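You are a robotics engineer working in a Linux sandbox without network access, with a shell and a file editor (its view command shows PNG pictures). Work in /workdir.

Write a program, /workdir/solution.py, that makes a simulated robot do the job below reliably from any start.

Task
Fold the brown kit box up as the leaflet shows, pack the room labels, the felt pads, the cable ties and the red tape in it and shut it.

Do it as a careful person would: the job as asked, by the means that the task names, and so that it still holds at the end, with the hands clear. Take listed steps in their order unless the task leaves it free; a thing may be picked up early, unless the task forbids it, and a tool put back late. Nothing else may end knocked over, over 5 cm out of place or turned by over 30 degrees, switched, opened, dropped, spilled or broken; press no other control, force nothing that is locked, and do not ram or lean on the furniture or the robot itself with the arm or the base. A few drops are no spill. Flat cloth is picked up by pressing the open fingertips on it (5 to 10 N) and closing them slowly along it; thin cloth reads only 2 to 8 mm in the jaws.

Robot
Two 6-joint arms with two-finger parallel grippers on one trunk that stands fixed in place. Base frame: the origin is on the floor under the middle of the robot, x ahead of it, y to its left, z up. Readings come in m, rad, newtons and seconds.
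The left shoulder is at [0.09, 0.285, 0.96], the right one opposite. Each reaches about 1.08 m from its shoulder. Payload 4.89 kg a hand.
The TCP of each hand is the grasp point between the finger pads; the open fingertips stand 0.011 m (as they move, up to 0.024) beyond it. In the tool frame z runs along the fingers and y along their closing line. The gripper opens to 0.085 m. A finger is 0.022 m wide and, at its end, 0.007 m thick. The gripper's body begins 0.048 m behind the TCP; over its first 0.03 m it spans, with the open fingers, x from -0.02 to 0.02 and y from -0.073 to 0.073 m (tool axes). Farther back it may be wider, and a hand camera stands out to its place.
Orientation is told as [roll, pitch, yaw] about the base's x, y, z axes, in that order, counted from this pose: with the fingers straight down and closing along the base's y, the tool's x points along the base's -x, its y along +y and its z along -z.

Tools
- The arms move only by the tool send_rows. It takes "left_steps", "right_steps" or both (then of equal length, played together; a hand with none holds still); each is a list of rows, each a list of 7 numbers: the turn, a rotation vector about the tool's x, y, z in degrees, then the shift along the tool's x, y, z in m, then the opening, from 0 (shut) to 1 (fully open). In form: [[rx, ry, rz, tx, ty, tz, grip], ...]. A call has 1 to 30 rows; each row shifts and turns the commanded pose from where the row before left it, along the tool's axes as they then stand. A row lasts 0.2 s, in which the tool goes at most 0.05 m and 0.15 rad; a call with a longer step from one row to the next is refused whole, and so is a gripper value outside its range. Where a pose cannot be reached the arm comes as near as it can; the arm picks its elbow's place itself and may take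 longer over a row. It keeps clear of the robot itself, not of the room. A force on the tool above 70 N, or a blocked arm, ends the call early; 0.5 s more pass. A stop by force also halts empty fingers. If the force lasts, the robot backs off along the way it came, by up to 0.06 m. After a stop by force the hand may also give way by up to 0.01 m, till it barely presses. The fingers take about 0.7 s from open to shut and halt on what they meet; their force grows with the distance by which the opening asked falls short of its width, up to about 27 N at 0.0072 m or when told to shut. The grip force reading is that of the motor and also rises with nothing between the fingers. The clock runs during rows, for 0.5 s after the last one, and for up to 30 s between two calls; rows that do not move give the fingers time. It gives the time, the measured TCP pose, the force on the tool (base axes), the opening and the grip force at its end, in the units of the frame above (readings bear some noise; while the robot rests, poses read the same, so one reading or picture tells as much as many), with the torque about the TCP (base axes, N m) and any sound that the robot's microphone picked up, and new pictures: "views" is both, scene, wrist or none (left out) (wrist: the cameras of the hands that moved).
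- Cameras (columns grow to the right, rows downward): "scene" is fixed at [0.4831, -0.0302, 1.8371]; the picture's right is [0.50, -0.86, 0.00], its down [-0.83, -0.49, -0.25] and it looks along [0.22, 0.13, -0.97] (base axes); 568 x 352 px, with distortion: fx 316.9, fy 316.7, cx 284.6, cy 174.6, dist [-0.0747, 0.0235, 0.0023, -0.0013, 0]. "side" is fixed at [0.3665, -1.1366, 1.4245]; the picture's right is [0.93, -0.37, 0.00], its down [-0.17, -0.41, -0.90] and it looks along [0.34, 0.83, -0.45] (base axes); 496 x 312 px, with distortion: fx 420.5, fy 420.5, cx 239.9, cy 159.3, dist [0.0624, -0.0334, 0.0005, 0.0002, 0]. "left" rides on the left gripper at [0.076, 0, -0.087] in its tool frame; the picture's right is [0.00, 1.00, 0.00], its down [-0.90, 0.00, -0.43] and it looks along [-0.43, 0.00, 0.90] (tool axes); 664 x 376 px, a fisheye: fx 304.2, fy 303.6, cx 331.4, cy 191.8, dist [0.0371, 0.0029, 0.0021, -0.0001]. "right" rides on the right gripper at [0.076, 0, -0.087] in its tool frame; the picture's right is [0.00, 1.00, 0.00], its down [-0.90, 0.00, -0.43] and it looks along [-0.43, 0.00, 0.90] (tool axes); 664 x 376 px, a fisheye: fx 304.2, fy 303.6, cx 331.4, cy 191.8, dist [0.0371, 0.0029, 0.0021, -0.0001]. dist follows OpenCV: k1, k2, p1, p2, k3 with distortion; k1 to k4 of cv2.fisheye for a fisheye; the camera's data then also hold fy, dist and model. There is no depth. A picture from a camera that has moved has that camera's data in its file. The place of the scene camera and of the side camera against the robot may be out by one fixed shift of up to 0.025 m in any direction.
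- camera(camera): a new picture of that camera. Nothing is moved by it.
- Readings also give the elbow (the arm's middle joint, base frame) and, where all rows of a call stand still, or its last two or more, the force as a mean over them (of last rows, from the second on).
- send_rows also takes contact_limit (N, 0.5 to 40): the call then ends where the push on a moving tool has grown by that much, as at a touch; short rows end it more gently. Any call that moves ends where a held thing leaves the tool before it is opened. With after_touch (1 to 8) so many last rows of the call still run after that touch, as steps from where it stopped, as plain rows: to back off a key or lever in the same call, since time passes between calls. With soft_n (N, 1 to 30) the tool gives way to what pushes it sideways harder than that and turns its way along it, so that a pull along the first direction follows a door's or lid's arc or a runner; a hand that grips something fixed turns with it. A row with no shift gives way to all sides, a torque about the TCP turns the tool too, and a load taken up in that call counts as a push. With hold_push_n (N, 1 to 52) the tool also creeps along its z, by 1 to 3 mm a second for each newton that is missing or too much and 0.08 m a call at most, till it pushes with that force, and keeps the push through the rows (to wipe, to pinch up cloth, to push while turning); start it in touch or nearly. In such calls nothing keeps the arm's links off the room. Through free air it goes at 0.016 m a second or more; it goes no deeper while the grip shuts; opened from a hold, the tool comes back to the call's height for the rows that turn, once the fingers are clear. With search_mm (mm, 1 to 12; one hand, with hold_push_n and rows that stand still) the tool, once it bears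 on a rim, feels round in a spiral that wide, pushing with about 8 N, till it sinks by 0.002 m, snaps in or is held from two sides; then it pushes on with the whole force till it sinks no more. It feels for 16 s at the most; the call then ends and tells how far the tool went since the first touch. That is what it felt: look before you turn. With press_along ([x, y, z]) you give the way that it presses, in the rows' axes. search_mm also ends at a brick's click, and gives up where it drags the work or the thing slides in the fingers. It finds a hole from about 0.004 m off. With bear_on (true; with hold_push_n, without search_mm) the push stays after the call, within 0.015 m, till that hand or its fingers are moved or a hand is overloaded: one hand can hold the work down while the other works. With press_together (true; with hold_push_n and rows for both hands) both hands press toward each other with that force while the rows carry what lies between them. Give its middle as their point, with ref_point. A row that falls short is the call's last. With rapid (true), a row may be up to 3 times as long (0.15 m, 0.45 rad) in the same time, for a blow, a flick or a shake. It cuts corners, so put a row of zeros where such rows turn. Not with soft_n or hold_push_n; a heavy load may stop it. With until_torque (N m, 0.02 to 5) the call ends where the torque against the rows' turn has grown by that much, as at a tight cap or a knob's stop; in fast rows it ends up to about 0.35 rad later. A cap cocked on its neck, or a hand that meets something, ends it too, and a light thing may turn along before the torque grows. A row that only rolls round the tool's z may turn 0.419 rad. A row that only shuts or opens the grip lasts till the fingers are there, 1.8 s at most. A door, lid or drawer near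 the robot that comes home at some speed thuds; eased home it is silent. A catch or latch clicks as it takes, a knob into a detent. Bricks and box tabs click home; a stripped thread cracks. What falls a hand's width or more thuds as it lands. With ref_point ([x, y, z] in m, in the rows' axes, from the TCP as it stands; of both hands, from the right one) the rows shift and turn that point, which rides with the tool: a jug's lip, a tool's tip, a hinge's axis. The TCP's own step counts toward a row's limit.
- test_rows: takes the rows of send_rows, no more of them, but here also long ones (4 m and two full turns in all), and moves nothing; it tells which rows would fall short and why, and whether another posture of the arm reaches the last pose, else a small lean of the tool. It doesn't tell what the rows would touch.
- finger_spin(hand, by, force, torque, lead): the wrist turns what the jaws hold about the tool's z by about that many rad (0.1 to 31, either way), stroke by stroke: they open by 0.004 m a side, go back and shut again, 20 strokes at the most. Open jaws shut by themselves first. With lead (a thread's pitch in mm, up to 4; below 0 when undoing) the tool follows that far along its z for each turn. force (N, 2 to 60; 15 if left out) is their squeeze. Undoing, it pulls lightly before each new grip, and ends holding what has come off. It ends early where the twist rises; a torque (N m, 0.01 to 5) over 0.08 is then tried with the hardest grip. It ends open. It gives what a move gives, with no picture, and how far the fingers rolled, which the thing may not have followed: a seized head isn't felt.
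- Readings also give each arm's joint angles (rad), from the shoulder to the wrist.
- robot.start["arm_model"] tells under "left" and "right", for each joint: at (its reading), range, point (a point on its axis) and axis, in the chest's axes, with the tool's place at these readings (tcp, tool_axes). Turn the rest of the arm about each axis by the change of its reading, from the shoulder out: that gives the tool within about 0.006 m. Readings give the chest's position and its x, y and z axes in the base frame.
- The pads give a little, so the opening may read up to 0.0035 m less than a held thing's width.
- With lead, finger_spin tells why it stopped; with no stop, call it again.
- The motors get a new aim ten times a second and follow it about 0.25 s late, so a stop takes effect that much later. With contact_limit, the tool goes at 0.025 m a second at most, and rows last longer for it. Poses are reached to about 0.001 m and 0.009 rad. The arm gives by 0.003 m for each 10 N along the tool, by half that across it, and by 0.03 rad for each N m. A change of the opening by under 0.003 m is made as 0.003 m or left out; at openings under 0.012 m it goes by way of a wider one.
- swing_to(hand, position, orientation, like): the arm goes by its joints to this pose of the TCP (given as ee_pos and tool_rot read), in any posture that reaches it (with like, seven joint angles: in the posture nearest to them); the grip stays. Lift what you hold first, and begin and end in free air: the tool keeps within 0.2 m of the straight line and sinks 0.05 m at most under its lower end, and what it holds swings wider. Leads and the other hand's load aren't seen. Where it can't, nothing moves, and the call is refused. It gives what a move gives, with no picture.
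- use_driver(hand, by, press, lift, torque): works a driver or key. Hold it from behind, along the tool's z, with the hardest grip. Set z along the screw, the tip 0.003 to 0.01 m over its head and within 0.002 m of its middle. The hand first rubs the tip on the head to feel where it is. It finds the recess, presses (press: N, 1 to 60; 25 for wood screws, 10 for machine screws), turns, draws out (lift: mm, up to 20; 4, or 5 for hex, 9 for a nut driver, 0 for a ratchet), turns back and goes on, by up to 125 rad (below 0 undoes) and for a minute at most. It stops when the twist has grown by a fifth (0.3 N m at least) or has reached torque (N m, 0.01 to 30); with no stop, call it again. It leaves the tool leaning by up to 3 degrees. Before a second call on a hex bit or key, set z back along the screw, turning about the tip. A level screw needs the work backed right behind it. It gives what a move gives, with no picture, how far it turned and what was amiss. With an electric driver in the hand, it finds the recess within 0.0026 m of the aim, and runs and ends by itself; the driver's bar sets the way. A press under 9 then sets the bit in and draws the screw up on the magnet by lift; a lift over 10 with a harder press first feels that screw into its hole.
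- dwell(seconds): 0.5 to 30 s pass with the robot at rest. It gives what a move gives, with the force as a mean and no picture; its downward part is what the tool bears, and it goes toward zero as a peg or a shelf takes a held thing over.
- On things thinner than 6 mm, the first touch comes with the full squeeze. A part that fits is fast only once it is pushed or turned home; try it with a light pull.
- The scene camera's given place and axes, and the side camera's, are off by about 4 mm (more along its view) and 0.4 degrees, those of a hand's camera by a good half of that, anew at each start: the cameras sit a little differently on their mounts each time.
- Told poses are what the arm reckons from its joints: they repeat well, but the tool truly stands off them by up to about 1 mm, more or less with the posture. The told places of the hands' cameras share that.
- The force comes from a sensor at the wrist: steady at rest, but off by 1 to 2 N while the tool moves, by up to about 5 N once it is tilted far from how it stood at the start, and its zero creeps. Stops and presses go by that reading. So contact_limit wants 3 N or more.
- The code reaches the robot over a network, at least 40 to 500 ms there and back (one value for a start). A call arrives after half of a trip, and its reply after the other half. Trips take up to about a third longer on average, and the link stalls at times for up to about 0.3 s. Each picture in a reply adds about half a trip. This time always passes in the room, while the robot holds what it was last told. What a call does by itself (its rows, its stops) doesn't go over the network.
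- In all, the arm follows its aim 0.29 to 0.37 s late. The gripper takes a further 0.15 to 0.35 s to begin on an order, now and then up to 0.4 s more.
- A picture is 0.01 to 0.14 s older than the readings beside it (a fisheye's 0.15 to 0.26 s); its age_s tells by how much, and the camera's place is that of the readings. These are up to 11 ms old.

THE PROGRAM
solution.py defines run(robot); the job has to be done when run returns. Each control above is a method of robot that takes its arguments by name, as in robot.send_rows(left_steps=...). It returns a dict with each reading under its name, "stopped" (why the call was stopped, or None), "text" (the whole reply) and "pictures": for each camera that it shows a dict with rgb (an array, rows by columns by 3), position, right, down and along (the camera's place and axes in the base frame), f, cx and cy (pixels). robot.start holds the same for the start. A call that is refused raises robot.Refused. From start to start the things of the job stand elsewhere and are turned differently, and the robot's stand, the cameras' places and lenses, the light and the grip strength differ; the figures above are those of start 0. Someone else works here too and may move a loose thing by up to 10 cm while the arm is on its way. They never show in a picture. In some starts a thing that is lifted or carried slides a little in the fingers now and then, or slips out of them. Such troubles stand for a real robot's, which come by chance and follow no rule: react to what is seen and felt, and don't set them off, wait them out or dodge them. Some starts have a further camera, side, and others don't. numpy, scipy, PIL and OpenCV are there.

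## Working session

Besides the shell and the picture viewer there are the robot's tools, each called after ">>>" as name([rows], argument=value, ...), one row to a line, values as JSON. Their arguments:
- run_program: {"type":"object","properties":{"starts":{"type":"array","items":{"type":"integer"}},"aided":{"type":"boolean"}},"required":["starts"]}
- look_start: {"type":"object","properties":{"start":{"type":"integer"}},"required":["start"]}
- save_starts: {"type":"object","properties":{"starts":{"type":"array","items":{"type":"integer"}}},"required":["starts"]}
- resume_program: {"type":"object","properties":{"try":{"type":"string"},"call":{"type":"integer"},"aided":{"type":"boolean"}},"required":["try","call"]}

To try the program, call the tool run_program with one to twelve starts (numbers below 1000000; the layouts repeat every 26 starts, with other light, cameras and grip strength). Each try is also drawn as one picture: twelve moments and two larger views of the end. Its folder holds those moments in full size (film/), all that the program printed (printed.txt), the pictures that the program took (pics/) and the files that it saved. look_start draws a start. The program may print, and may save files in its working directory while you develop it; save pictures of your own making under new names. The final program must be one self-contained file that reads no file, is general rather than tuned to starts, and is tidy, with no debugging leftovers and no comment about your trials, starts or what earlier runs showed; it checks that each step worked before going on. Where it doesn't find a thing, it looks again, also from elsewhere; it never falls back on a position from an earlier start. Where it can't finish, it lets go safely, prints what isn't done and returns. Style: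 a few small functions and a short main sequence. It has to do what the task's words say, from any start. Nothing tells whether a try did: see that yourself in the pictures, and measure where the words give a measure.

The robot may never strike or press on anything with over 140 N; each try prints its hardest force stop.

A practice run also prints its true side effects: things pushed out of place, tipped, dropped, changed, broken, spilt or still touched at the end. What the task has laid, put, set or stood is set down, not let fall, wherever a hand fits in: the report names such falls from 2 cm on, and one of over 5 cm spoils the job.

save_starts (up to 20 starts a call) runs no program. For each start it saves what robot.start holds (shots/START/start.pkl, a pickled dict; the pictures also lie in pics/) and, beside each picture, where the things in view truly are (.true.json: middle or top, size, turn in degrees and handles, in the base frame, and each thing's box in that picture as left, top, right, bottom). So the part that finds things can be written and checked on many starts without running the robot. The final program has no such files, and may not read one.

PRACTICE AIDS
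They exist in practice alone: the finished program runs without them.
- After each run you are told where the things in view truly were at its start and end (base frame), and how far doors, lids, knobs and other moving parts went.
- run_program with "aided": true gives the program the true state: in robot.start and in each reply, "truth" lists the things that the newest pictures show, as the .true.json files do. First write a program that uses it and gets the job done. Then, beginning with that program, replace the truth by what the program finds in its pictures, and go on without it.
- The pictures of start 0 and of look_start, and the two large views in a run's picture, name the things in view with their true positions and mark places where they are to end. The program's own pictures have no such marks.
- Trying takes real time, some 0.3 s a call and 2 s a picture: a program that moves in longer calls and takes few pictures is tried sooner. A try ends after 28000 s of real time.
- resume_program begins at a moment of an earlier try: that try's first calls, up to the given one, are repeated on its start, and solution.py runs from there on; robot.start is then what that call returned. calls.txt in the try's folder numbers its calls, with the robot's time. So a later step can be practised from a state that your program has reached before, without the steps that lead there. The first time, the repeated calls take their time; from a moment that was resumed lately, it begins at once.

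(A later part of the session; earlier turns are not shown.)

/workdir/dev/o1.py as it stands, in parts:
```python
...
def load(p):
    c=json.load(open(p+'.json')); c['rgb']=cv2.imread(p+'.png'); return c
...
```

```bash
cd /workdir; cat src/f_pack.py
```

```text
# ---------------------------------------------------------------- the lid

def rising(degrees):
    """The direction that points toward the lid's end and rises by an angle."""
    return rot(X, degrees) @ Y


def on_lid(wall, lid, distance, outside=0):
    """A point on the lid, so far from its hinge, for these folds of the back wall and the lid."""
    return (0, 86.5, CARD / 2) + 55 * rising(wall) + distance * rising(wall + lid) + outside * rising(wall + lid - 90)


def grab_front_wall(job, arm):
    """Steadies the box by its front wall, with the hand leaning out of the lid's way."""
    axes = rot(Y, 45) @ DOWN
    arm.travel(job.at((45, -83, 28) - 110 * axes[:, 2], axes, 40))
    arm.move([job.at((45, -83, 28), axes, 40)] + stay(2) + stay(6, 0))
    require(7 < arm.width() < 13, "the front wall is not between the fingers")


def release_front_wall(arm):
    arm.move(stay(4, 28))
    arm.back_out(130)


def open_lid(job):
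    """Folds the back wall and the lid up, so that they stand open."""
    arm = prepare(job, "open")
    holder = job.other(arm)
    holder.leave()
    look(job, arm, STATIONS["open"][1], ["back wall"])
    grab_front_wall(job, holder)
    axes = tool(-rising(50), Y)

    def push(wall, lid, distance):
        return job.at(on_lid(wall, lid, distance, 2) - 11 * rising(140), axes)

    def wedge(wall, lid):
        return job.at(on_lid(wall, lid, 163) - 13 * rising(140) - 20 * rising(50), axes)

    arm.travel(job.at((0, 380, 150), axes))
    arm.move([job.at((0, 360, 9), axes), job.at((0, 318, 9), axes)] + stay(2), step=30)
    way = [wedge(*folds) for folds in ((9, 0), (20, 3), (28, 6), (36, 9))]
    way += [push(wall, 10, distance) for wall, distance in ((45, 140), (55, 135), (65, 130), (75, 125), (82, 120), (90, 120))]
    arm.move(way + [push(90, 25, 120), push(90, 38, 120)], step=30)
    job.dwell(8)
    arm.move([push(90, 20, 120)] + [push(wall, 10, 120) for wall in (90, 75, 60, 45)] + [job.at((0, 340, 130), axes)])
    release_front_wall(holder)
    park(job, job.other(job.packer()))
    job.state.update({"back wall": 42, "lid": 18})
    look(job, job.packer(), -100, ["back wall"])
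    require(job.state["back wall"] > 25, "the lid does not stand open")


def astride_hinge(job, rise, y=89, z=48):
    """The lower finger backs the wall; the upper one bears the lid down as the hand rises."""
    return job.at((0, y, z), tool(-rising(rise), X), 85, -Z)


def bring_lid_over(job, arm):
    def push(wall, lid, distance, rise):
        bulge = 7 * max(0, np.sin(np.radians(rise + 90 - wall - lid)))
        return job.at(on_lid(wall, lid, distance, 2 + bulge), tool(-rising(rise), X), 85, Z)

    arm.travel(job.at((0, 330, 150), tool(-rising(30), X), 85), OVER_LID)
    grab_front_wall(job, job.other(arm))
    arm.move([push(40, 10, 100, 30)] + stay(1))
    job.state.update({"back wall": 70, "lid": 55})
    way = [(55, 12, 100, 30), (70, 14, 95, 35), (82, 16, 90, 40), (90, 22, 85, 45), (90, 35, 80, 50), (90, 48, 78, 54)]
    arm.move([push(*stop) for stop in way] + [astride_hinge(job, 57)] + stay(2), step=20)
    release_front_wall(job.other(arm))


def at_front(job, y, z, rise):
    """The left hand's waypoint at the box's front, leaning as far as it must to reach."""
    slant = job.stance.slant
    return job.at((slant, y, z + 7 * np.sin(np.radians(slant))), rot(Y, slant) @ tool(-rising(rise), -Y))


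def tuck_flap(job, arm, widest):
    """Bends the flap in, with the lid open by an angle at most, and leads it down behind the front wall."""
    def on_flap(gap, flap):
        gap = min(gap, widest)
        tip = on_lid(90, 90 - gap, 163) + 28 * rising(180 - gap + flap) + CARD / 2 * rising(90 - gap + flap)
        return at_front(job, *(tip - 11 * rising(13))[1:], 103)

    arm.travel(at_front(job, -150, 190, 103))
    arm.move([on_flap(32, 25)] + stay(2))
    for stop in ((28, 55), (27, 70), (27, 85), (27, 98), (25, 106), (20, 106), (16, 106), (13, 106)):
        arm.move([on_flap(*stop)] + stay(2), step=8)
    job.other(arm).move([astride_hinge(job, 76)] + stay(3), turn=3)
    arm.move([at_front(job, -105, 70, 103), at_front(job, -105, 125, 103)], step=20)


def press_lid(job, arm):
    arm.travel(at_front(job, -70, 125, 90))
    arm.move([at_front(job, -74, 100, 90)] + stay(2), step=20)
    zero = arm.force()
    require(not arm.move([at_front(job, -79, 64, 90)], step=4, contact_limit=15), "the flap is not behind the wall")
    for z in range(57, 35, -3):
        arm.move([at_front(job, -79, z, 90)] + stay(3))
        if arm.force()[2] - zero[2] > 30:
            break
    job.dwell(10)
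    arm.move([at_front(job, -79, 70, 90), at_front(job, -130, 170, 90)], step=20)


def lid_gap(job, arm):
    """The angle by which the lid stands open, seen from the side."""
    look(job, arm, -40, ["back wall", "lid", "flap"], slant=40)
    return 180 - job.state["back wall"] - job.state["lid"]


def shut_lid(job):
    """One hand brings the lid over and backs the wall; the other tucks the flap in and presses."""
    back, front = job.right, job.left
    gap = lid_gap(job, front) if job.state["back wall"] > 60 else 90
    if gap > 40:
        look(job, job.packer(), -100)
        bring_lid_over(job, back)
    else:
        back.travel(astride_hinge(job, 57, 160, 150))
        back.move([astride_hinge(job, 57, 105, 52), astride_hinge(job, 57)] + stay(2), step=15)
    if gap > 10:
        tuck_flap(job, front, gap)
    press_lid(job, front)
    back.move([astride_hinge(job, 70, 100, 55), astride_hinge(job, 68, 160, 150)], step=20)
    park(job, back)
    job.expect(90, "back wall", "lid", "flap", "right back ear", "left back ear")
    require(lid_gap(job, front) < 6, "the lid does not stay shut")


# ---------------------------------------------------------------- packing

SLOTS = {"felt pads": (-40, 27, 0), "red tape": (-35, -32, -90), "room labels": (38, 29, 0), "cable ties": (38, -28, 0)}


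def grip_over(job, arm, good, z, opening):
    """The waypoint with the fingertips across a good, so high over its foot.

    Far out to the left, where a wall may stand, the hand leans to keep the forearm in.
    """
    toward = bearing(arm.shoulder - good["place"])
    lean = np.clip((good["place"][1] - 420) / 4.2, 0, 13)
    axes = rot(X, lean) @ tool(-Z, heading(toward + wrap(good["yaw"] - toward, 180)))
    tips = good["place"] + (job.table + CARD + max(z, 3 + abs(axes[2, 1]) * opening / 2)) * Z
    return tips - tip_length(good["size"][1]) * axes[:, 2], axes, opening


def freest_yaw(job, view, good):
    """The way to take a round good that leaves the fingers the most room."""
    pads = np.array([(x, side * y, 0) for x in range(-14, 15, 4) for y in range(38, 56, 3) for side in (1, -1)])
    middle = good["place"] + (job.state["z"] + 15) * Z

    def room(yaw):
        spots = view.spots(middle + pads @ rot(Z, yaw).T, job.state)[None]
        return (sample(view.table, spots) + 0.8 * sample(~view.seen, spots)).mean() - 0.001 * abs(yaw - good["yaw"])

    return max(good["yaw"] + np.arange(-90, 90, 10), key=room)


def seek(job, arm, name):
    """Looks for a good from high over the tray and over the box, then with the fixed cameras."""
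    for y in (-320, -60):
        point = job.point((0, y, 0))
        arm.travel(camera_over(arm, point, heading(bearing(arm.shoulder - point)), 340))
        good = find_good(job, job.view(arm.name, point), name)
        if good:
            return good
    park(job, arm)
    for camera in job.fixed_cameras:
        good = find_good(job, job.view(camera, point, 600), name)
        if good:
            return good
    raise Trouble(f"the {name} can't be seen")


def hover(job, arm, name):
    """Brings the open hand over a good, looking until the good is seen twice in the same place."""
    seen = job.goods.pop(name, None) or seek(job, arm, name)
    for _ in range(5):
        good = seen
        arm.travel(grip_over(job, arm, good, 115, min(good["size"][1] + 24, 85)))
        seen = find_good(job, job.view(arm.name, good["place"], 220), name) or seek(job, arm, name)
        if seen["size"][0] == seen["size"][1]:
            seen["yaw"] = freest_yaw(job, job.last_view, {**seen, "yaw": good["yaw"]})
        if seen["fit"] > 0.7 and np.linalg.norm(seen["place"] - good["place"]) < 8:
            break
    job.goods[name] = seen
    return seen


def is_packed(job, good):
    """Whether a good lies on the box's floor, clear of where the lid's wings and flap come down."""
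    corners = good_solid(good["name"], good["size"], *good["place"][:2], good["yaw"], 0) - job.point((0, 0, 0))
    x, y, _ = (corners @ box_frame(job.state)[0]).T
    return abs(x).max() < 87 and y.min() > -72 and y.max() < 74


def carry_good(job, arm, good):
    """Takes a good to its place in the box. Returns whether the fingers had room to take it."""
    name, width = good["name"], good["size"][1]
    x, y, turn = SLOTS[name]
    grip = grip_over(job, arm, good, 7, min(width + 22, 85))
    pitch = -np.degrees(np.arcsin(grip[1][2, 0]))

    def put(z, opening):
        return *job.at((x, y, z), rot(Z, turn) @ rot(Y, pitch) @ DOWN, width)[:2], opening

    arm.travel(grip_over(job, arm, good, 70, grip[2]))
    if arm.move([grip], step=5, contact_limit=8):
        return False
    arm.move(stay(5, 0))
    require(abs(arm.width() - width) < 5, f"the {name} is not between the fingers")
    del job.goods[name]
    job.lifted.add(name)
    arm.travel(put(40, 0), clear=100, carrying=True)
    arm.move([put(8, 0)], step=4, contact_limit=4, carrying=True)
    require(arm.width() > width - 8, f"the {name} has slipped")
    arm.move(stay(4, width + 9) + [put(110, None)])
    job.goods[name] = {**good, "place": job.point((x, y, 0)) * (1, 1, 0), "yaw": job.state["yaw"] + turn}
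    return True


def nudge_good(job, arm, good):
    """Slides a good out of a tight place, with the fingertips pressed on its top."""
    arm.travel(grip_over(job, arm, {**good, "yaw": good["yaw"] + 90}, 70, 30), clear=0)
    require(arm.move([(arm.place - 70 * Z, None, None)], step=4, contact_limit=3), f"the {good['name']} was not felt")
    way = (job.point((0, 0, 0)) - good["place"]) * (1, 1, 0)
    start = arm.place - Z
    arm.move([(start, None, None), (start + 22 * way / np.linalg.norm(way), None, None)] + stay(1), step=5)
    arm.back_out()


def pack(job, name):
    """A good that has slipped into the box is taken up again and set down, if the fingers have room."""
    arm = job.packer()
    for _ in range(5):
        good = hover(job, arm, name)
        if is_packed(job, good) and name not in job.lifted:
            return
        if not carry_good(job, arm, good) and not is_packed(job, good):
            nudge_good(job, arm, good)
        job.lifted.discard(name)
    raise Trouble(f"the {name} does not lie in the box")


def check_goods(job):
    """Sees once more, box and goods in one picture, that all lie inside; a doubtful one gets a closer look."""
    look(job, job.packer(), -100)
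    job.goods = {name: find_good(job, job.last_view, name) for name in GOODS}
    for name, good in list(job.goods.items()):
        if not (good and is_packed(job, good)):
            pack(job, name)
```

```bash
cd /workdir; cat src/c_rig.py src/g_main.py; sed -n '/^c245/,$p' runs/057_start214/log.txt | head -5; tail -80 runs/057_start214/log.txt; ls runs/057_start214
```

```text
# ---------------------------------------------------------------- moving

def tip_length(opening):
    """How far the fingertips stand beyond the TCP."""
    return np.sqrt(57.15 ** 2 - (opening / 2 - 5.5) ** 2) - 32.8


def stay(rows, opening=None):
    return [(None, None, opening)] * rows


class Arm:
    """One arm. A waypoint is (TCP, tool axes, opening); None leaves a part as it is."""

    def __init__(self, job, name):
        self.job, self.name = job, name
        self.shoulder = 1000 * (np.array(job.reply["chest position"]) + job.reply["arm_model"][name]["point"][0])
        self.opening = min(self.width(), 85)
        self.pressing = self.unloaded = None
        self.sync()

    def read(self, what):
        return np.array(self.job.reply[f"{self.name}_{what}"])

    def force(self):
        return self.read("force")

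    def width(self):
        return 1000 * float(self.read("gripper_width"))

    def pose(self):
        return 1000 * self.read("ee_pos"), Rotation.from_euler("xyz", self.read("tool_rot")).as_matrix() @ rot(Y, 180)

    def sync(self):
        self.place, self.axes = self.pose()

    def distance(self, place):
        return np.linalg.norm((place - self.shoulder)[:2])

    def spare_reach(self, place, axes):
        wrist = place - 242 * axes[:, 2] - self.shoulder
        flat = np.sqrt(max(wrist[0] ** 2 + wrist[1] ** 2 - 134 ** 2, 0))
        slant = np.arctan2(axes[:, 2] @ heading(bearing(wrist)), -axes[2, 2])
        return 817 - np.hypot(flat - 100 * np.cos(slant), wrist[2] - 100 * np.sin(slant))

    def blobs(self):
        """Balls that cover the hand as a camera sees it."""
        place, axes = self.pose()
        half = self.width() / 2
        balls = [(0, 0, -60, 30), (0, 0, -100, 48), (80, 0, -98, 32), (0, 0, -160, 52), (0, 0, -242, 70)]
        for side in (1, -1):
            balls += [(0, side * y, z, r) for y, z, r in ((half + 4, 12, 13), (half + 6, -8, 14), (half + 12, -28, 19), (45, -58, 24))]
        return [(place + axes @ ball[:3], ball[3]) for ball in balls]

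    def divide(self, way, step, turn):
        place, axes, opening, stops = self.place, self.axes, self.opening, []
        for goal, goal_axes, goal_opening in way:
            shift = np.zeros(3) if goal is None else goal - place
            spin = np.zeros(3) if goal_axes is None else Rotation.from_matrix(axes.T @ goal_axes).as_rotvec()
            opening = opening if goal_opening is None else goal_opening
            count = int(np.ceil(max(np.linalg.norm(shift) / step, np.degrees(np.linalg.norm(spin)) / turn, 1e-3)))
            for _ in range(count):
                place, axes = place + shift / count, axes @ Rotation.from_rotvec(spin / count).as_matrix()
                stops.append((place, axes, opening))
        return stops

    @staticmethod
    def row(start, goal):
        spin = Rotation.from_matrix(start[1].T @ goal[1]).as_rotvec(degrees=True)
        shift = start[1].T @ (goal[0] - start[0]) / 1000
        return [float(value) for value in (*spin, *shift, goal[2] / 85)]

    def move(self, way, step=45, turn=8, carrying=False, **options):
        """Follows the waypoints. Returns whether a touch that was asked for ended the move."""
        stops = self.divide(way, step, turn)
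        self.job.looked = None
        while stops:
            part, stops = stops[:29], stops[29:]
            rows = [self.row(*pair) for pair in zip([(self.place, self.axes), *part], part)]
            self.job.hear(self.job.robot.send_rows(**{f"{self.name}_steps": rows}, views="none", **options))
            self.place, self.axes, self.opening = part[-1]
            stopped = self.job.reply["stopped"]
            if not stopped and "out of reach" not in self.job.reply["text"]:
                continue
            self.sync()
            if stopped and "as much as was asked" in stopped:
                return True
            if not stopped or carrying or "held thing left" not in stopped:
                raise Trouble(stopped or f"the {self.name} hand can't reach")
            self.job.other(self).bear_down()
            done = re.search(r"row (\d+)", stopped)
            stops = self.divide(part[int(done[1]) - 1 if done else -1:], step, turn) + stops
        return False

    def bear_down(self):
        """Brings a hold up to its force; any stop of either hand slackens it."""
        if self.pressing is None:
            return
        self.sync()
        for _ in range(3):
            change = (self.force() - self.unloaded - 38 * Z) * (0.25, 0.25, 0.45)
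            if np.linalg.norm(change) > 1:
                self.move([(self.place + change / 2, None, None), (self.place + change, None, None)] + stay(2))
        require(self.force()[2] - self.unloaded[2] > 25, "the hold is too light")

    def twist(self, place, axes):
        """The wrist's roll at a pose; it can't pass 180 degrees."""
        untilt = Rotation.align_vectors([-Z], [axes[:, 2]])[0]
        return wrap(bearing(untilt.apply(axes[:, 0])) - bearing(self.shoulder - place))

    def travel(self, waypoint, clear=130, carrying=False):
        """Goes to a waypoint over the box, rolling the wrist the way that its joint allows."""
        place, axes, opening = waypoint
        self.leave()
        start = self.place + Z * max(self.job.table + clear - self.place[2], 0)
        goal = place + Z * max(self.job.table + clear - place[2], 0)
        way = [(start, None, None)]
        first, last = self.twist(start, self.axes), self.twist(goal, axes)
        if abs(last - first) > 120:
            middle = (start + goal) / 2
            side = heading(bearing(self.shoulder - middle) + (first + last) / 2)
            way.append((middle, tool(self.axes[:, 2] + axes[:, 2], side), opening))
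        self.move(way + [(goal, axes, opening), waypoint] + stay(4), carrying=carrying)
        self.sync()

    def back_out(self, distance=120):
        self.pressing = None
        self.move([(self.place - distance * self.axes[:, 2], None, None)] + stay(3))
        self.sync()

    def leave(self):
        """Ends a hold."""
        if self.pressing is not None:
            self.pressing = None
            self.move([(self.place + 30 * Z, None, None), (self.place + 130 * Z, None, None)] + stay(3))
            self.sync()


class Job:
    """The robot, and what is known of the table and the box."""

    def __init__(self, robot):
        self.robot, self.reply, self.heard = robot, robot.start, ""
        self.left, self.right = Arm(self, "left"), Arm(self, "right")
        self.fixed_cameras = [name for name in ("scene", "side") if name in robot.start["pictures"]]
        self.table = TABLE_HEIGHT
        self.state = {"x": 650.0, "y": 0.0, "z": TABLE_HEIGHT, "yaw": 0.0}
        self.stance = self.edge = self.looked = self.last_view = None
        self.goods, self.tints, self.set_folds, self.lifted = {}, {}, set(), set()

    def hear(self, reply):
        self.reply = {**self.reply, **reply}
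        self.heard += "".join(re.findall(r"heard.*", reply["text"]))

    def dwell(self, seconds):
        self.hear(self.robot.dwell(seconds=seconds))

    def expect(self, angle, *names):
        self.state.update(dict.fromkeys(names, angle))

    def follow(self, arm, box_direction):
        """Takes the box to be where the wall between the fingers has drawn the hand."""
        direction = self.direction(box_direction)
        shift = direction * (direction @ (arm.pose()[0] - arm.place))
        self.state.update(x=self.state["x"] + shift[0], y=self.state["y"] + shift[1])

    def other(self, arm):
        return self.right if arm is self.left else self.left

    def packer(self):
        return getattr(self, self.stance.packer)

    def point(self, box_point):
        return np.array([self.state["x"], self.state["y"], self.table]) + self.direction(box_point)

    def direction(self, box_vector):
        return rot(Z, self.state["yaw"]) @ box_vector

    def at(self, tip, axes, opening=0, pad=None):
        """The waypoint that puts the fingertips, or the one toward pad, at a box-frame point."""
        side = 0 if pad is None else np.sign(axes[:, 1] @ pad)
        tcp = np.asarray(tip, float) - axes @ (0, side * opening / 2, tip_length(opening))
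        return self.point(tcp), self.direction(axes), opening

    def view(self, camera, centre, half=420):
        self.hear(self.robot.camera(camera=camera))
        blobs = self.left.blobs() + self.right.blobs()
        centre = (*centre[:2], self.state["z"])
        self.last_view = View(camera, self.reply["pictures"][camera], centre, half, blobs, self.edge, self.tints.get(camera))
        self.tints.setdefault(camera, self.last_view.tint)
        return self.last_view


# ---------------------------------------------------------------- the job

def let_go(job):
    """Sets down what is carried, opens the fingers and draws both hands back along them."""
    for arm in sorted((job.left, job.right), key=lambda arm: arm.pressing is not None):
        try:
            if arm.opening == 0 and arm.width() > 15:
                arm.move([(np.array([*arm.place[:2], job.table + 25]), None, None)], step=4, contact_limit=4)
            if arm.pose()[0][2] < job.table + 200:
                if arm.pressing is None:
                    arm.move(stay(2, min(max(arm.width() + 10, 30), 85)))
                arm.back_out(100)
        except (Trouble, job.robot.Refused) as trouble:
            print(f"The {arm.name} hand is not clear: {trouble}")


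def attempt(job, step, *details, tries=4):
    """Does a step, and begins it again after a trouble."""
    title = " ".join([step.__name__.replace("_", " "), *details])
    for _ in range(tries):
        try:
            return step(job, *details)
        except (Trouble, job.robot.Refused) as trouble:
            print(f"{title}: {trouble}")
            let_go(job)
    raise Trouble(title)


def run(robot):
    job = Job(robot)
    try:
        attempt(job, survey)
        for side in sorted(HANDS, key=lambda side: side != job.stance.handle):
            attempt(job, fold_side, side)
        for end in ("back", "front"):
            for side in ("right", "left"):
                attempt(job, fold_ear, side, end)
        attempt(job, raise_front_wall)
        attempt(job, roll_front_wall)
        attempt(job, raise_back_wall)
        for side in ("left", "right"):
            attempt(job, fold_wing, side)
        attempt(job, fold_flap)
        attempt(job, open_lid)
        for name in GOODS:
            attempt(job, pack, name)
        attempt(job, check_goods)
        attempt(job, shut_lid)
        print("The box is folded, packed and shut.")
    except Trouble as step:
        print(f"Not done: {step}, and the steps after it.")
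c245 t708 pack room labels
  v35 room labels (70, 45, 18) fit 0.97 box [   6.6 -518.9] [ 0.1 -1.3] -0.7173994940713868 0
   !! c250 stopped in row 4 (left hand): the held thing left the tool; 
  TROUBLE c251 Trouble('the room labels is not between the fingers')
c253 t727 pack room labels
c0 t0 survey
  v3 r  err [-0.6 -0.9  0.4] 
  v4 r  err [ 0.2 -1.3  0.3] 
  v5 r  err [-0.   0.2  0.4] 
  v6 l  err [-0.6 -1.7  0.1] 
  v7 l  err [ 0.5 -1.6  0.1] 
  v8 l  err [ 0.2 -0.5  0.1] 
c20 t55 fold_side right
  v9 r  err [-0.5 -0.7  0.4] 
  v10 r  err [-0.3 -0.6  0.3] 
  v11 r  err [-0.5 -1.5  0. ] RS=88/87 RFE=0/-12 RBE=-1/-12
c37 t112 fold_side left
  v12 r  err [-0.2 -1.3  0.4] RFE=0/-12 RBE=-1/-12
  v13 r  err [-0.2 -1.7  0.4] RFE=-0/-12 RBE=-1/-12
  v14 r  err [-0.8 -1.4 -0.3] RFE=-1/-12 RBE=-1/-12 LS=86/86 LFE=-0/-10 LBE=-3/-10
c61 t189 fold_ear right back
  v15 r  err [ 0.6 -2.1  0.4] RFE=-1/-12 RBE=89/84 LBE=-3/-9
c71 t223 fold_ear left back
  v16 r  err [-0.3 -1.3  0.6] RFE=-2/-12 LBE=89/84
c81 t257 fold_ear right front
  v17 l  err [-1.2 -0.8 -0.5] RFE=-2/-12
  v18 l  err [-0.6 -0.7 -0.5] RFE=-2/-12
  v19 l  err [-0.8 -0.9 -0.5] RFE=88/86
c102 t316 fold_ear left front
  v20 l  err [-0.3 -0.9 -0.4] LFE=89/85
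c112 t350 raise_front_wall
  v21 l  err [-0.3 -0.5 -0.4] FW=41/43
c122 t380 roll_front_wall
   !! c130 stopped in row 3 (left hand): the held thing left the tool; 
   !! c140 stopped in row 5 (left hand): the held thing left the tool; 
   !! c149 stopped in row 4 (left hand): the held thing left the tool; 
  v22 l  err [-0.5 -0.7 -0.5] FW=92/90
c162 t460 raise_back_wall
  v23 r  err [-0.4  0.1 -0.3] RBE=90/84 LBE=90/84
  v24 r  err [-0.3 -0.3 -0.2] RBE=90/84 LBE=90/84
c188 t525 fold_wing left
  v25 r  err [ 0.1 -0.8 -0.4] RBE=90/84 LBE=90/84
  v26 r  err [-0.5  3.7  0.3] FLAP=40/51 RBE=90/84 LW=93/91 LBE=90/84
c197 t560 fold_wing right
  v27 r  err [ 0.2  5.  -1.8] FLAP=38/51 RW=100/91 RBE=90/84 LW=84/91 LBE=90/84
c204 t593 fold_flap
  v28 r  err [-0.3  6.2 -0.4] FLAP=44/58 RBE=90/84 LBE=90/84
c210 t608 open_lid
  v29 r  err [-1.   0.4  0.5] BW=-0/3 RBE=90/84 LBE=90/84
  v30 l  err [-0.6 -1.3 -0.4] BW=34/42 LID=24/17
c225 t658 pack felt pads
  v31 felt pads (55, 45, 20) fit 0.96 box [ -56.8 -459.7] [ 0.1 -2. ] -0.06479172207765771 0
  v32 felt pads (55, 45, 20) fit 0.91 box [-40.5  27.7] [-2.3 -0.3] 0.17072186913253518 0
c235 t684 pack red tape
  v33 red tape (54, 54, 19) fit 0.97 box [  -1.4 -389.9] [ 0.3 -2.4] -76.7285647798632 0
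  v34 red tape (54, 54, 19) fit 0.93 box [-35.3 -33.2] [-0.1 -1.3] -75.37256675521704 0
c245 t708 pack room labels
  v35 room labels (70, 45, 18) fit 0.97 box [   6.6 -518.9] [ 0.1 -1.3] -0.7173994940713868 0
   !! c250 stopped in row 4 (left hand): the held thing left the tool; 
  TROUBLE c251 Trouble('the room labels is not between the fingers')
c253 t727 pack room labels
  v37 room labels (70, 45, 18) fit 0.97 box [   7.2 -536. ] [ 0.7 -1.3] -1.172874367378455 0
   !! c260 stopped in row 4 (left hand): the held thing left the tool; 
  TROUBLE c261 Trouble('the room labels is not between the fingers')
c263 t745 pack room labels
  v39 room labels (70, 45, 18) fit 0.97 box [   9.2 -554.2] [ 0.8 -1.1] -1.061894566806032 0
  TROUBLE c270 Trouble('the room labels is not between the fingers')
c273 t762 pack room labels
  v41 room labels (70, 45, 18) fit 0.97 box [  11. -573.] [ 0.1 -1.3] -0.2751825684823501 0
   !! c280 stopped in row 3 (left hand): the held thing left the tool; 
  TROUBLE c281 Trouble('the room labels is not between the fingers')
calls.txt
film
film.png
job020.pkl
job037.pkl
job061.pkl
job071.pkl
job081.pkl
job102.pkl
job112.pkl
job122.pkl
job162.pkl
job188.pkl
job197.pkl
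job204.pkl
job210.pkl
job225.pkl
job235.pkl
job245.pkl
job251.pkl
job261.pkl
job270.pkl
job281.pkl
log.txt
moves.txt
pics
printed.txt
solution.py
v001.pkl
v002.pkl
v003.pkl
v004.pkl
v005.pkl
v006.pkl
v007.pkl
v008.pkl
v009.pkl
v010.pkl
v011.pkl
v012.pkl
v013.pkl
v014.pkl
v015.pkl
v016.pkl
v017.pkl
v018.pkl
v019.pkl
v020.pkl
v021.pkl
v022.pkl
v023.pkl
v024.pkl
v025.pkl
v026.pkl
v027.pkl
v028.pkl
v029.pkl
v030.pkl
v031.pkl
v032.pkl
v033.pkl
v034.pkl
v035.pkl
v036.pkl
v037.pkl
v038.pkl
v039.pkl
v040.pkl
v041.pkl
```

```bash
cd /workdir; cat src/a_model.py src/d_find.py; cat dev/hook.py dev/mk dev/mv dev/res.py dev/show.py
```

```text
"""Folds the brown kit box as its leaflet shows, packs the four goods and shuts it.

Lengths are in mm, angles in degrees. The box frame has its origin under the middle
of the base, x toward the right side, y toward the lid and z up.
"""
import re
from collections import namedtuple

import cv2
import numpy as np
from scipy.optimize import least_squares, minimize
from scipy.spatial.transform import Rotation

X, Y, Z = np.eye(3)
HANDS = ("left", "right")
TABLE_HEIGHT = 740.0  # a first guess: the pictures and a touch correct it
CARD = 3.0
OVER_LID = 300  # the height at which a hand passes over the open lid
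SIGN = {"right": 1, "left": -1, "back": 1, "front": -1}
GOODS = {  # size, hue, range of hue, least chroma
    "felt pads": ((55, 45, 20), 217, 11, 0.1),
    "red tape": ((54, 54, 19), 2, 10, 0.25),
    "room labels": ((70, 45, 18), 45, 9, 0.4),
    "cable ties": ((80, 30, 18), 135, 30, 0.06),
}
STATIONS = {  # the hand that works there, and the y over which it looks at the box
    "first": ("right", 145), "back": ("right", 145), "front": ("left", -155), "wall": ("left", -155),
    "raise": ("right", 215), "lid": ("right", 310), "open": ("right", 310),
}

# How the work is shared out, by how the robot stands to the table:
#   parks     the bearing of each hand's resting place from its shoulder
#   handle    the side that is folded first and by which the box is moved
#   packer    the hand that reaches the goods
#   sideways  the box's farthest place along the table's edge, and its least gap to the goods
#   slant     how far the left hand leans to reach the lid
#   holds     for each station, where the other hand presses and how it leans; with a
#             distance, the box lies that far from the left shoulder and points away from it
Stance = namedtuple("Stance", "parks handle packer sideways slant holds")
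Hold = namedtuple("Hold", "spot lean distance", defaults=[None] * 3)
SQUARE = Stance({"left": -3, "right": 3}, "right", "left", (-40, 290), 0, {
    "first": Hold((0, -55), (0, 0.42)), "back": Hold((0, -55), (0, 0.42)),
    "front": Hold((0, 45), (0, -0.42)), "wall": Hold((0, 45), (0, -0.42)),
    "raise": Hold((0, 15), (0, 0.3)), "lid": Hold((0, 175), (0, 0.55)), "open": Hold(),
})
ASKEW = Stance({"left": -55, "right": -85}, "left", "right", (35, 190), 22, {
    "first": Hold((50, -55), (-0.55, 0.7)), "back": Hold((0, -25), (0, 0.6), 955),
    "front": Hold((0, 55), (0, -0.5), 955), "wall": Hold((0, 55), (0, -0.5), 905),
    "raise": Hold((0, 55), (0, 0.3), 888), "lid": Hold((0, 160), (0, 0.95), 888), "open": Hold(),
})


class Trouble(Exception):
    """A step did not go as it should."""


def require(condition, otherwise):
    if not condition:
        raise Trouble(otherwise)


# ---------------------------------------------------------------- geometry

def rot(axis, degrees):
    x, y, z = np.asarray(axis, float) / np.linalg.norm(axis)
    k, a = np.array([[0, -z, y], [z, 0, -x], [-y, x, 0]]), np.radians(degrees)
    return np.eye(3) + np.sin(a) * k + (1 - np.cos(a)) * k @ k


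def heading(degrees):
    return rot(Z, degrees) @ X


def bearing(vector):
    return np.degrees(np.arctan2(vector[1], vector[0]))


def wrap(degrees, period=360):
    return (degrees + period / 2) % period - period / 2


def tool(along, camera_side):
    """Tool axes with the fingers along one direction and the camera toward another."""
    z = np.asarray(along, float) / np.linalg.norm(along)
    x = camera_side - z * (camera_side @ z)
    x = x / np.linalg.norm(x)
    return np.column_stack([x, np.cross(z, x), z])


DOWN = tool(-Z, X)


def panel(parent, hinge, outward, outline):
    faces = [(x, y, z) for z in (0, CARD) for x, y in outline]
    return parent, np.array([*hinge, CARD / 2]), np.asarray(outward, float), np.array(faces)


def strip(y0, half0, y1, half1):
    return [(-half0, y0), (half0, y0), (half1, y1), (-half1, y1)]


def blank():
    """Each panel's parent, hinge, outward direction and corners on the flat blank."""
    panels = {
        "base": panel(None, (0, 0), X, strip(-86.5, 96.5, 86.5, 96.5)),
        "front wall": panel("base", (0, -86.5), -Y, strip(-86.5, 98, -141.5, 98)),
        "wall top": panel("front wall", (0, -141.5), -Y, strip(-141.5, 94, -148.3, 94)),
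        "inner wall": panel("wall top", (0, -148.3), -Y, strip(-148.3, 94, -201, 90)),
        "back wall": panel("base", (0, 86.5), Y, strip(86.5, 98, 141.5, 98)),
        "lid": panel("back wall", (0, 141.5), Y, strip(141.5, 92, 304.5, 92)),
        "flap": panel("lid", (0, 304.5), Y, strip(304.5, 86.5, 349, 75.5)),
    }
    ear = [(99, 83.2), (149.3, 83.2), (149.3, 124), (139, 142.5), (99, 142.5)]
    wing = [(92, 145.5), (104, 151), (119.5, 165), (130, 181), (138.5, 203), (138.5, 278.5), (92, 297)]
    tab = [(36, -201), (68, -201), (66, -204), (38, -204)]
    for side in ("right", "left"):
        sx = SIGN[side]
        wall = [(sx * x, y) for x, y in [(96.5, -83.2), (151, -83.2), (151, 83.2), (96.5, 83.2)]]
        panels[f"{side} side"] = panel("base", (sx * 96.5, 0), sx * X, wall)
        panels[f"{side} wing"] = panel("lid", (sx * 92, 0), sx * X, [(sx * x, y) for x, y in wing])
        panels[f"{side} tab"] = panel("inner wall", (0, -201), -Y, [(sx * x, y) for x, y in tab])
        for end in ("front", "back"):
            sy = SIGN[end]
            outline = [(sx * x, sy * y) for x, y in ear]
            panels[f"{side} {end} ear"] = panel(f"{side} side", (0, sy * 83.2), sy * Y, outline)
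    return panels


PANELS = blank()


def box_frame(state):
    return rot(Z, state["yaw"]), np.array([state["x"], state["y"], state["z"]])


def box_solids(state):
    """The corners of every panel in the base frame, for the box's place and fold angles."""
    frames, solids = {None: box_frame(state)}, []
    for name, (parent, hinge, outward, corners) in PANELS.items():
        axes, origin = frames[parent]
        if state.get(name):
            fold = rot((outward[1], -outward[0], 0), state[name])
            axes, origin = axes @ fold, origin + axes @ (hinge - fold @ hinge)
        frames[name] = axes, origin
        solids.append(corners @ axes.T + origin)
    return solids


# ---------------------------------------------------------------- finding the box

def camera_over(arm, point, side, height, slant=0):
    """A waypoint from which the hand's camera looks down on a point, or as near as the arm gets."""
    tilt = rot(np.cross(Z, side), slant)
    axes = tilt @ tool(0.14 * side - Z, side)
    place = point + height * tilt @ Z - axes @ (76, 0, -87)
    while arm.spare_reach(place, axes) < 15:
        place = place + 10 * heading(bearing(arm.shoulder - place))
    return place, axes, 0


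def freedom(job):
    """What may have changed since the last look, and by how much."""
    loose = [name for name in PANELS if name != "base" and "tab" not in name and name not in job.set_folds]
    return {"x": 10, "y": 10, "yaw": 3, **{name: 4 if abs(job.state.get(name, 0)) > 5 else 0.7 for name in loose}}


def locate(job, view, scan=()):
    """Fits the box to a view, from where it was and from where its shape now matches best."""
    fits = []
    for start in (job.state, search_box(view, job.state, job.state["yaw"] + np.arange(-12, 13, 4))[1]):
        for name in scan:
            start = {**start, name: scan_fold(view, start, name)}
        fits.append(fit_box([view], start, {**freedom(job), **dict.fromkeys(scan, 8)}))
    state, support = max(fits, key=lambda fit: fit[1])
    if support > 40:
        job.state = state
    return support > 40


def search_room(job, camera="scene"):
    """Finds the box anywhere on the table, with a fixed camera."""
    view = job.view(camera, (650, -100), 750)
    score, state = search_box(view, {**job.state, "x": 650.0, "y": -100.0}, range(0, 360, 5))
    require(score > 0.7, "the box is not to be seen")
    job.state = fit_box([view], state, {"x": 20, "y": 20, "yaw": 5})[0]
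    return view


def look(job, arm, y, scan=(), slant=0):
    """Looks at the box from above and updates its place and folds, unless nothing has moved."""
    if job.looked == (arm, y) and not scan:
        return
    if (arm.name, 0) not in job.state:
        calibrate(job, arm, y)
    clear = OVER_LID if job.state.get("back wall", 0) > 20 and arm is job.right else 130
    x = 55 if any("right" in name for name in scan) else 0
    for _ in range(2):
        arm.travel(camera_over(arm, job.point((x, y, 0)), job.direction(X), 315, slant), clear)
        if locate(job, job.view(arm.name, job.point((0, 70, 0))), scan):
            job.looked = arm, y
            return
        search_room(job)
    raise Trouble("the box is not where it was seen")


def park(job, arm):
    """Takes a hand to its own side, out of the other's way and out of the picture."""
    outward = heading(job.stance.parks[arm.name])
    arm.travel((arm.shoulder + 500 * outward + 40 * Z, tool(-Z, -outward), 0))


def calibrate(job, arm, y):
    """Looks at the blank from three sides, to learn how the hand's camera sits."""
    views = []
    for turn in (-85, 0, 85):
        point = job.point((0, y, 0))
        side = heading(bearing(arm.shoulder - point) + turn)
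        arm.travel(camera_over(arm, point + 30 * side, side, 300))
        views.append(job.view(arm.name, job.point((0, 70, 0))))
        before = job.point((0, 70, 0))
        require(locate(job, views[-1]), "the blank is not where it was seen")
        require(len(views) == 1 or np.linalg.norm(job.point((0, 70, 0)) - before) < 12, "the blank has moved")
    mount = {(arm.name, i): 3 if i < 3 else 0.25 for i in range(6)}
    folds = {name: 4 for name in PANELS if abs(job.state.get(name, 0)) > 5}
    job.expect(0, *PANELS.keys() - folds)
    job.state = fit_box(views, job.state, {"x": 10, "y": 10, "yaw": 3, **mount, **folds})[0]


def feel_table(job, arm):
    """Touches the lid lightly, for the table's height."""
    arm.travel(job.at((0, 200, 40), DOWN))
    require(arm.move([job.at((0, 200, -25), DOWN)], step=3, contact_limit=4), "no table was felt")
    job.table = arm.pose()[0][2] - tip_length(0) - CARD
    arm.back_out()


def survey(job):
    """Finds the blank, the table's edge and height, and roughly the goods."""
    if not job.stance:
        search_room(job)
        job.stance = SQUARE if job.left.distance(job.point((0, 0, 0))) < 1020 else ASKEW
    for arm in (job.left, job.right):
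        park(job, arm)
    scene = search_room(job)
    in_scene = fit_box([scene], job.state, {"x": 20, "y": 20, "yaw": 5, "z": 15})[0]
    job.edge = find_edge([scene], in_scene)
    calibrate(job, job.right, 110)
    feel_table(job, job.right)
    error = box_frame(job.state)[1] - box_frame(in_scene)[1]
    if np.linalg.norm(error) > 45:
        raise Trouble("the blank has moved")
    for i, value in enumerate(scene.axes.T @ error):
        job.state["scene", i] = job.state.get(("scene", i), 0) + value
    job.edge = find_edge([scene], job.state)
    for name in GOODS:
        job.goods[name] = find_good(job, scene, name)
    if job.stance is SQUARE:
        park(job, job.right)
        calibrate(job, job.left, -30)


# ---- development hooks
import pickle
np.set_printoptions(precision=1, suppress=True, linewidth=200)
def log(*a):
    with open('log.txt','a') as f: print(*a, file=f)
TRUTH = {}; NV=[0]
_hear = Job.hear
def hear(self, reply):
    _hear(self, reply)
    for t in reply.get('truth') or []: TRUTH[t['name'].replace('brown kit box ','').replace('lid wing','wing').replace('lid flap','flap')] = t
    if reply['stopped'] and 'as much as was asked' not in reply['stopped']: log('   !!', 'c%d' % NC[0], reply['stopped'][:60])
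    if 'out of reach' in reply['text']: log('   !! reach', 'c%d' % NC[0], reply['text'][:900].replace('\n', ' | '), reply.get('left_joint angles'), reply.get('right_joint angles'), reply['left_ee_pos'], reply['right_ee_pos'])
Job.hear = hear
_view = Job.view
def view(self, camera, centre, half=420):
    v = _view(self, camera, centre, half)
    NV[0] += 1
    pickle.dump(dict(camera=camera, pic=self.reply['pictures'][camera], centre=centre, half=half, blobs=self.left.blobs()+self.right.blobs(), state=dict(self.state), edge=self.edge, tint=self.tints[camera], truth=dict(TRUTH), clock=self.reply['clock']), open('v%03d.pkl' % NV[0],'wb'))
    return v
Job.view = view
def sh(k): return ''.join(w[0] for w in k.split()).upper() if k not in ('lid','flap') else k.upper()
import sys
MOCK = False
def flog(*a):
    with open('moves.txt','a') as f: print(*a, file=f)
def caller():
    f = sys._getframe(2); out = []
    while f and len(out) < 2:
        if f.f_code.co_name not in ('move','travel','dbg_move','back_out','dbg_look'): out.append('%s:%d' % (f.f_code.co_name, f.f_lineno))
        f = f.f_back
    return '<'.join(out)
def tang(): return ' '.join('%s=%.0f' % (sh(k), t['now']) for k, t in TRUTH.items() if abs(t.get('now', 0)) > 1.5)
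_move = Arm.move
def dbg_move(self, *a, **k):
    try: return _move(self, *a, **k)
    finally:
        t = TRUTH.get('brown kit box', {})
        flog('c%d t%.0f' % (NC[0], self.job.reply['clock']), self.name[0], caller(), 'e', np.round(self.pose()[0]-self.place).astype(int), 'F', self.force(), 'w%.1f' % self.width(), 'g%.0f' % self.read('finger_force'), ('H%.0f' % self.job.other(self).force()[2]) if self.job.other(self).pressing is not None else '', 'K%d' % self.job.heard.count('click'), t.get('centre'), t.get('yaw'), t.get('tilt'), tang())
Arm.move = dbg_move
NC = [0]; _hear2 = Job.hear
def hear2(self, reply):
    NC[0] += 1; _hear2(self, reply)
Job.hear = hear2
_locate = locate
def locate(job, view, scan=()):
    ok = _locate(job, view, scan); s = job.state; t = TRUTH.get('brown kit box')
    if t and not MOCK:
        off = ' '.join('%s=%.0f/%.0f' % (sh(k), s.get(k,0), TRUTH[k]['now']) for k in PANELS if k in TRUTH and (k in scan or abs(s.get(k,0)-TRUTH[k]['now']) > 5))
        log('  v%d' % NV[0], view.camera[0], '' if ok else 'LOST', 'err', np.array([s['x']-1000*t['centre'][0], s['y']-1000*t['centre'][1], wrap(s['yaw']-t['yaw'])]), off)
    else: log('  v%d' % NV[0], view.camera[0], '' if ok else 'LOST', '%.0f %.0f %.1f' % (s['x'], s['y'], s['yaw']), ' '.join('%s=%.0f' % (sh(k), s[k]) for k in scan))
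    return ok
_attempt = attempt
def attempt(job, step, *details, **k):
    def wrapped(job, *d):
        log('c%d t%.0f' % (NC[0], job.reply['clock']), step.__name__, *d)
        try: return step(job, *d)
        except Exception as e:
            log('  TROUBLE c%d' % NC[0], repr(e)[:150]); raise
        finally: pickle.dump(dict(state=job.state, table=job.table, stance=job.stance is ASKEW, edge=job.edge, goods=job.goods, tints=job.tints, set_folds=job.set_folds, lifted=job.lifted, heard=job.heard, arms={a.name: (a.place, a.axes, a.opening, a.pressing, a.unloaded) for a in (job.left, job.right)}), open('job%03d.pkl' % NC[0], 'wb'))
    wrapped.__name__ = step.__name__
    return _attempt(job, wrapped, *details, **k)

_hover = hover
def hover(job, arm, name):
    g = _hover(job, arm, name); t = TRUTH.get(name)
    e = (g['place'][:2] - 1000*np.array(t['centre'][:2]), wrap(g['yaw']-t['yaw'],180), t.get('tilt')) if t and not MOCK else ''
    log('  v%d' % NV[0], name, g['size'], 'fit %.2f' % g['fit'], 'box', (g['place']-job.point((0,0,0))) @ box_frame(job.state)[0][:, :2], *e)
    return g
#!/bin/bash
cd /workdir; cat src/[a-z]_*.py dev/hook.py "$@" > solution.py; python3 -c "import ast;ast.parse(open('solution.py').read())"
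#!/bin/bash
# dev/mv RUNDIR FROM TO [fields regex to keep]
cd /workdir; awk -v a=$2 -v b=$3 '{c=substr($1,2)+0} c>=a && c<=b' runs/$1/moves.txt | python3 -c "
import sys,re
keep=re.compile(r'^(${4:-.*})=')
for l in sys.stdin:
    l=re.sub(r'<\w+:\d+','',l.rstrip()); l=re.sub(r'\[0\.(\d+), (-?)0\.(\d+), 0\.(\d+)\]',r'\1,\2\3,\4',l).replace(' None','')
    l=re.sub(r'\[ *','[',re.sub(r' +',' ',l))
    print(' '.join(w for w in l.split() if '=' not in w or keep.match(w)))
"

# ---- resume harness
def restore(robot, run_dir, call, at=None):
    import glob
    lay = int(run_dir.split('start')[1].split('_')[0]) % 26
    if 'arm_model' not in robot.start:
        robot.start['arm_model'] = pickle.load(open(f'/workdir/shots/{lay}/start.pkl','rb'))['arm_model']
    robot.start.setdefault('pictures', {}); job = Job(robot); job.fixed_cameras = ['scene']; job.hear(robot.start)
    d = pickle.load(open(f'/workdir/runs/{run_dir}/job{call:03d}.pkl','rb'))
    for k, v in d.items():
        if k != 'arms': setattr(job, k, v)
    job.stance = ASKEW if d.get('stance') else SQUARE
    for a in (job.left, job.right):
        p, ax, o, pr, a.unloaded = d['arms'][a.name]
        if pr is not None or at is None: a.place, a.axes, a.opening, a.pressing = p, ax, o, pr
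    NC[0] = at or call
    return job
def snap(job, *cams):
    for c in cams:
        try: job.hear(job.robot.camera(camera=c))
        except job.robot.Refused: pass
exec(open('dev/t1.py').read())
ims=[]
for f in sys.argv[1:]:
    v=loadview('runs/'+f+'.pkl'); s=tstate(v)
    ims+= [crop(draw(v,s),v,s), crop(classes(v),v,s)]
grid(ims,2,1.0 if len(ims)<5 else 0.8)
```

```bash
cd /workdir; dev/mv 057_start214 243 283 'XX'; ls runs/057_start214/pics | tail -12; cat shots/6/pics/000_scene.true.json | python3 -c "
import json,sys
d=json.load(sys.stdin)
for t in (d if isinstance(d,list) else d.get('things',d)):
    if 'kit box' not in t['name']: print(t)
"; sed -n '/250\./,/252\./p' runs/057_start214/calls.txt | head -20; grep -n '^2[45][0-9]' runs/057_start214/calls.txt | head -20
```

```text
c243 t706 l carry_good:1248 e [0 0 0] F [-0.4 -0.3 -0.1] w63.5 g0 K2 706,-035,741 180.0 0
c244 t708 l hover:1211 e [0 0 1] F [-0.6 0.1 0.1] w78.5 g0 K2 706,-035,741 180.0 0
c246 t713 l hover:1211 e [1 0 1] F [0.8 -0.2 -0.4] w69.5 g0 K2 706,-035,741 180.0 0
c248 t716 l carry_good:1238 e [0 0 0] F [0.8 -0.6 0.7] w66.5 g0 K2 706,-035,741 180.0 0
c249 t719 l carry_good:1239 e [0 0 0] F [1.4 -0.2 -0.1] w66.5 g0 K2 706,-035,741 180.0 0
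c251 t722 l carry_good:1241 e [2 -1 11] F [-0.6 -2.1 30.8] w0.0 g22 K2 706,-035,741 180.0 0
c252 t725 l let_go:1295 e [2 0 12] F [0.3 -0.4 -0.9] w30.0 g0 K2 706,-035,741 180.0 0
c253 t727 l let_go:1296 e [0 1 -4] F [0.9 0.2 -1. ] w30.0 g0 K2 706,-035,741 180.0 0
c254 t729 l hover:1211 e [0 -1 0] F [0.8 -0.3 0.1] w68.8 g0 K2 706,-035,741 180.0 0
c256 t731 l hover:1211 e [0 0 0] F [0.8 -0.7 -0.8] w68.8 g0 K2 706,-035,741 180.0 0
c258 t734 l carry_good:1238 e [0 0 0] F [0.5 -0.4 -0.1] w68.8 g0 K2 706,-035,741 180.0 0
c259 t737 l carry_good:1239 e [1 0 0] F [0.4 -0.4 -0.1] w68.8 g0 K2 706,-035,741 180.0 0
c261 t740 l carry_good:1241 e [2 0 11] F [0.5 -0.3 28.4] w0.0 g17 K2 706,-035,741 180.0 0
c262 t743 l let_go:1295 e [2 0 11] F [1.6 -0.2 -0.2] w30.0 g0 K2 706,-035,741 180.0 0
c263 t745 l let_go:1296 e [0 1 -4] F [0.6 0.1 -0.9] w30.0 g0 K2 706,-035,741 180.0 0
c264 t747 l hover:1211 e [0 0 0] F [1.3 -0.7 -0.4] w68.8 g0 K2 706,-035,741 180.0 0
c266 t749 l hover:1211 e [0 0 0] F [1.7 -0.1 -0.8] w68.8 g0 K2 706,-035,741 180.0 0
c268 t752 l carry_good:1238 e [0 0 0] F [1.1 -0.9 0.4] w68.8 g0 K2 706,-035,741 180.0 0
c269 t755 l carry_good:1239 e [0 1 0] F [1.3 -0.3 -0.2] w68.8 g0 K2 706,-035,741 180.0 0
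c270 t758 l carry_good:1241 e [1 -1 7] F [1.5 -4.2 13.5] w30.7 g24 K2 706,-035,741 180.0 0
c271 t759 l let_go:1292 e [0 0 0] F [0.9 -0.6 1.3] w22.0 g0 K2 706,-035,741 180.0 0
c272 t760 l let_go:1295 e [-1 0 -1] F [1. -0.7 0. ] w32.5 g0 K2 706,-035,741 180.0 0
c273 t762 l let_go:1296 e [-1 1 -1] F [1.1 0.1 -0.7] w32.5 g0 K2 706,-035,741 180.0 0
c274 t764 l hover:1211 e [0 0 0] F [1.1 -0.5 -0.2] w69.3 g0 K2 706,-035,741 180.0 0
c276 t767 l hover:1211 e [0 0 1] F [1. -0.3 0.2] w69.3 g0 K2 706,-035,741 180.0 0
c278 t770 l carry_good:1238 e [0 1 -1] F [1.5 -0.4 0.3] w66.0 g0 K2 706,-035,741 180.0 0
c279 t773 l carry_good:1239 e [0 0 -1] F [0.2 -0.5 -0.7] w66.0 g0 K2 706,-035,741 180.0 0
c281 t776 l carry_good:1241 e [1 0 11] F [0.5 -0.2 32. ] w0.0 g21 K2 706,-035,741 180.0 0
c282 t778 l let_go:1295 e [1 0 11] F [1. 0. -0.7] w30.0 g0 K2 706,-035,741 180.0 0
c283 t780 l let_go:1296 e [-2 0 -5] F [1.1 -0.6 -0.7] w30.0 g0 K2 706,-035,741 180.0 0
301_left.json
301_left.png
303_left.json
303_left.png
311_left.json
311_left.png
313_left.json
313_left.png
321_left.json
321_left.png
323_left.json
323_left.png
{'name': 'room labels', 'centre': [0.702, 0.484, 0.753], 'size': [0.07, 0.045, 0.018], 'yaw': 11.0, 'tilt': 0, 'foot_top_z': [0.744, 0.762], 'box': [128, 161, 153, 191]}
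{'name': 'felt pads', 'centre': [0.765, 0.425, 0.754], 'size': [0.055, 0.045, 0.02], 'yaw': 3.0, 'tilt': 0, 'foot_top_z': [0.744, 0.764], 'box': [158, 149, 184, 175]}
{'name': 'cable ties', 'centre': [0.743, 0.293, 0.753], 'size': [0.08, 0.03, 0.018], 'yaw': 10.0, 'tilt': 0, 'foot_top_z': [0.744, 0.762], 'box': [205, 170, 224, 203]}
{'name': 'red tape', 'centre': [0.709, 0.356, 0.753], 'size': [0.054, 0.054, 0.019], 'yaw': 8.0, 'tilt': 0, 'foot_top_z': [0.744, 0.763], 'box': [176, 179, 198, 201]}
{'name': 'goods tray', 'centre': [0.739, 0.393, 0.746], 'size': [0.17, 0.27, 0.012], 'yaw': 8.0, 'tilt': 0, 'foot_top_z': [0.74, 0.752], 'box': [121, 135, 237, 217]}
78 250.3 s send_rows
79 252.7 s send_rows
240:240 697.2 s send_rows
241:241 700.9 s send_rows
242:242 703.5 s send_rows
243:243 705.9 s send_rows
244:244 708.1 s send_rows
245:245 708.1 s camera
246:246 713.2 s send_rows
247:247 713.3 s camera
248:248 715.8 s send_rows
249:249 719.0 s send_rows
250:250 721.1 s send_rows
251:251 722.3 s send_rows
252:252 724.7 s send_rows
253:253 726.7 s send_rows
254:254 728.9 s send_rows
255:255 728.9 s camera
256:256 731.4 s send_rows
257:257 731.5 s camera
258:258 733.9 s send_rows
259:259 737.0 s send_rows
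```

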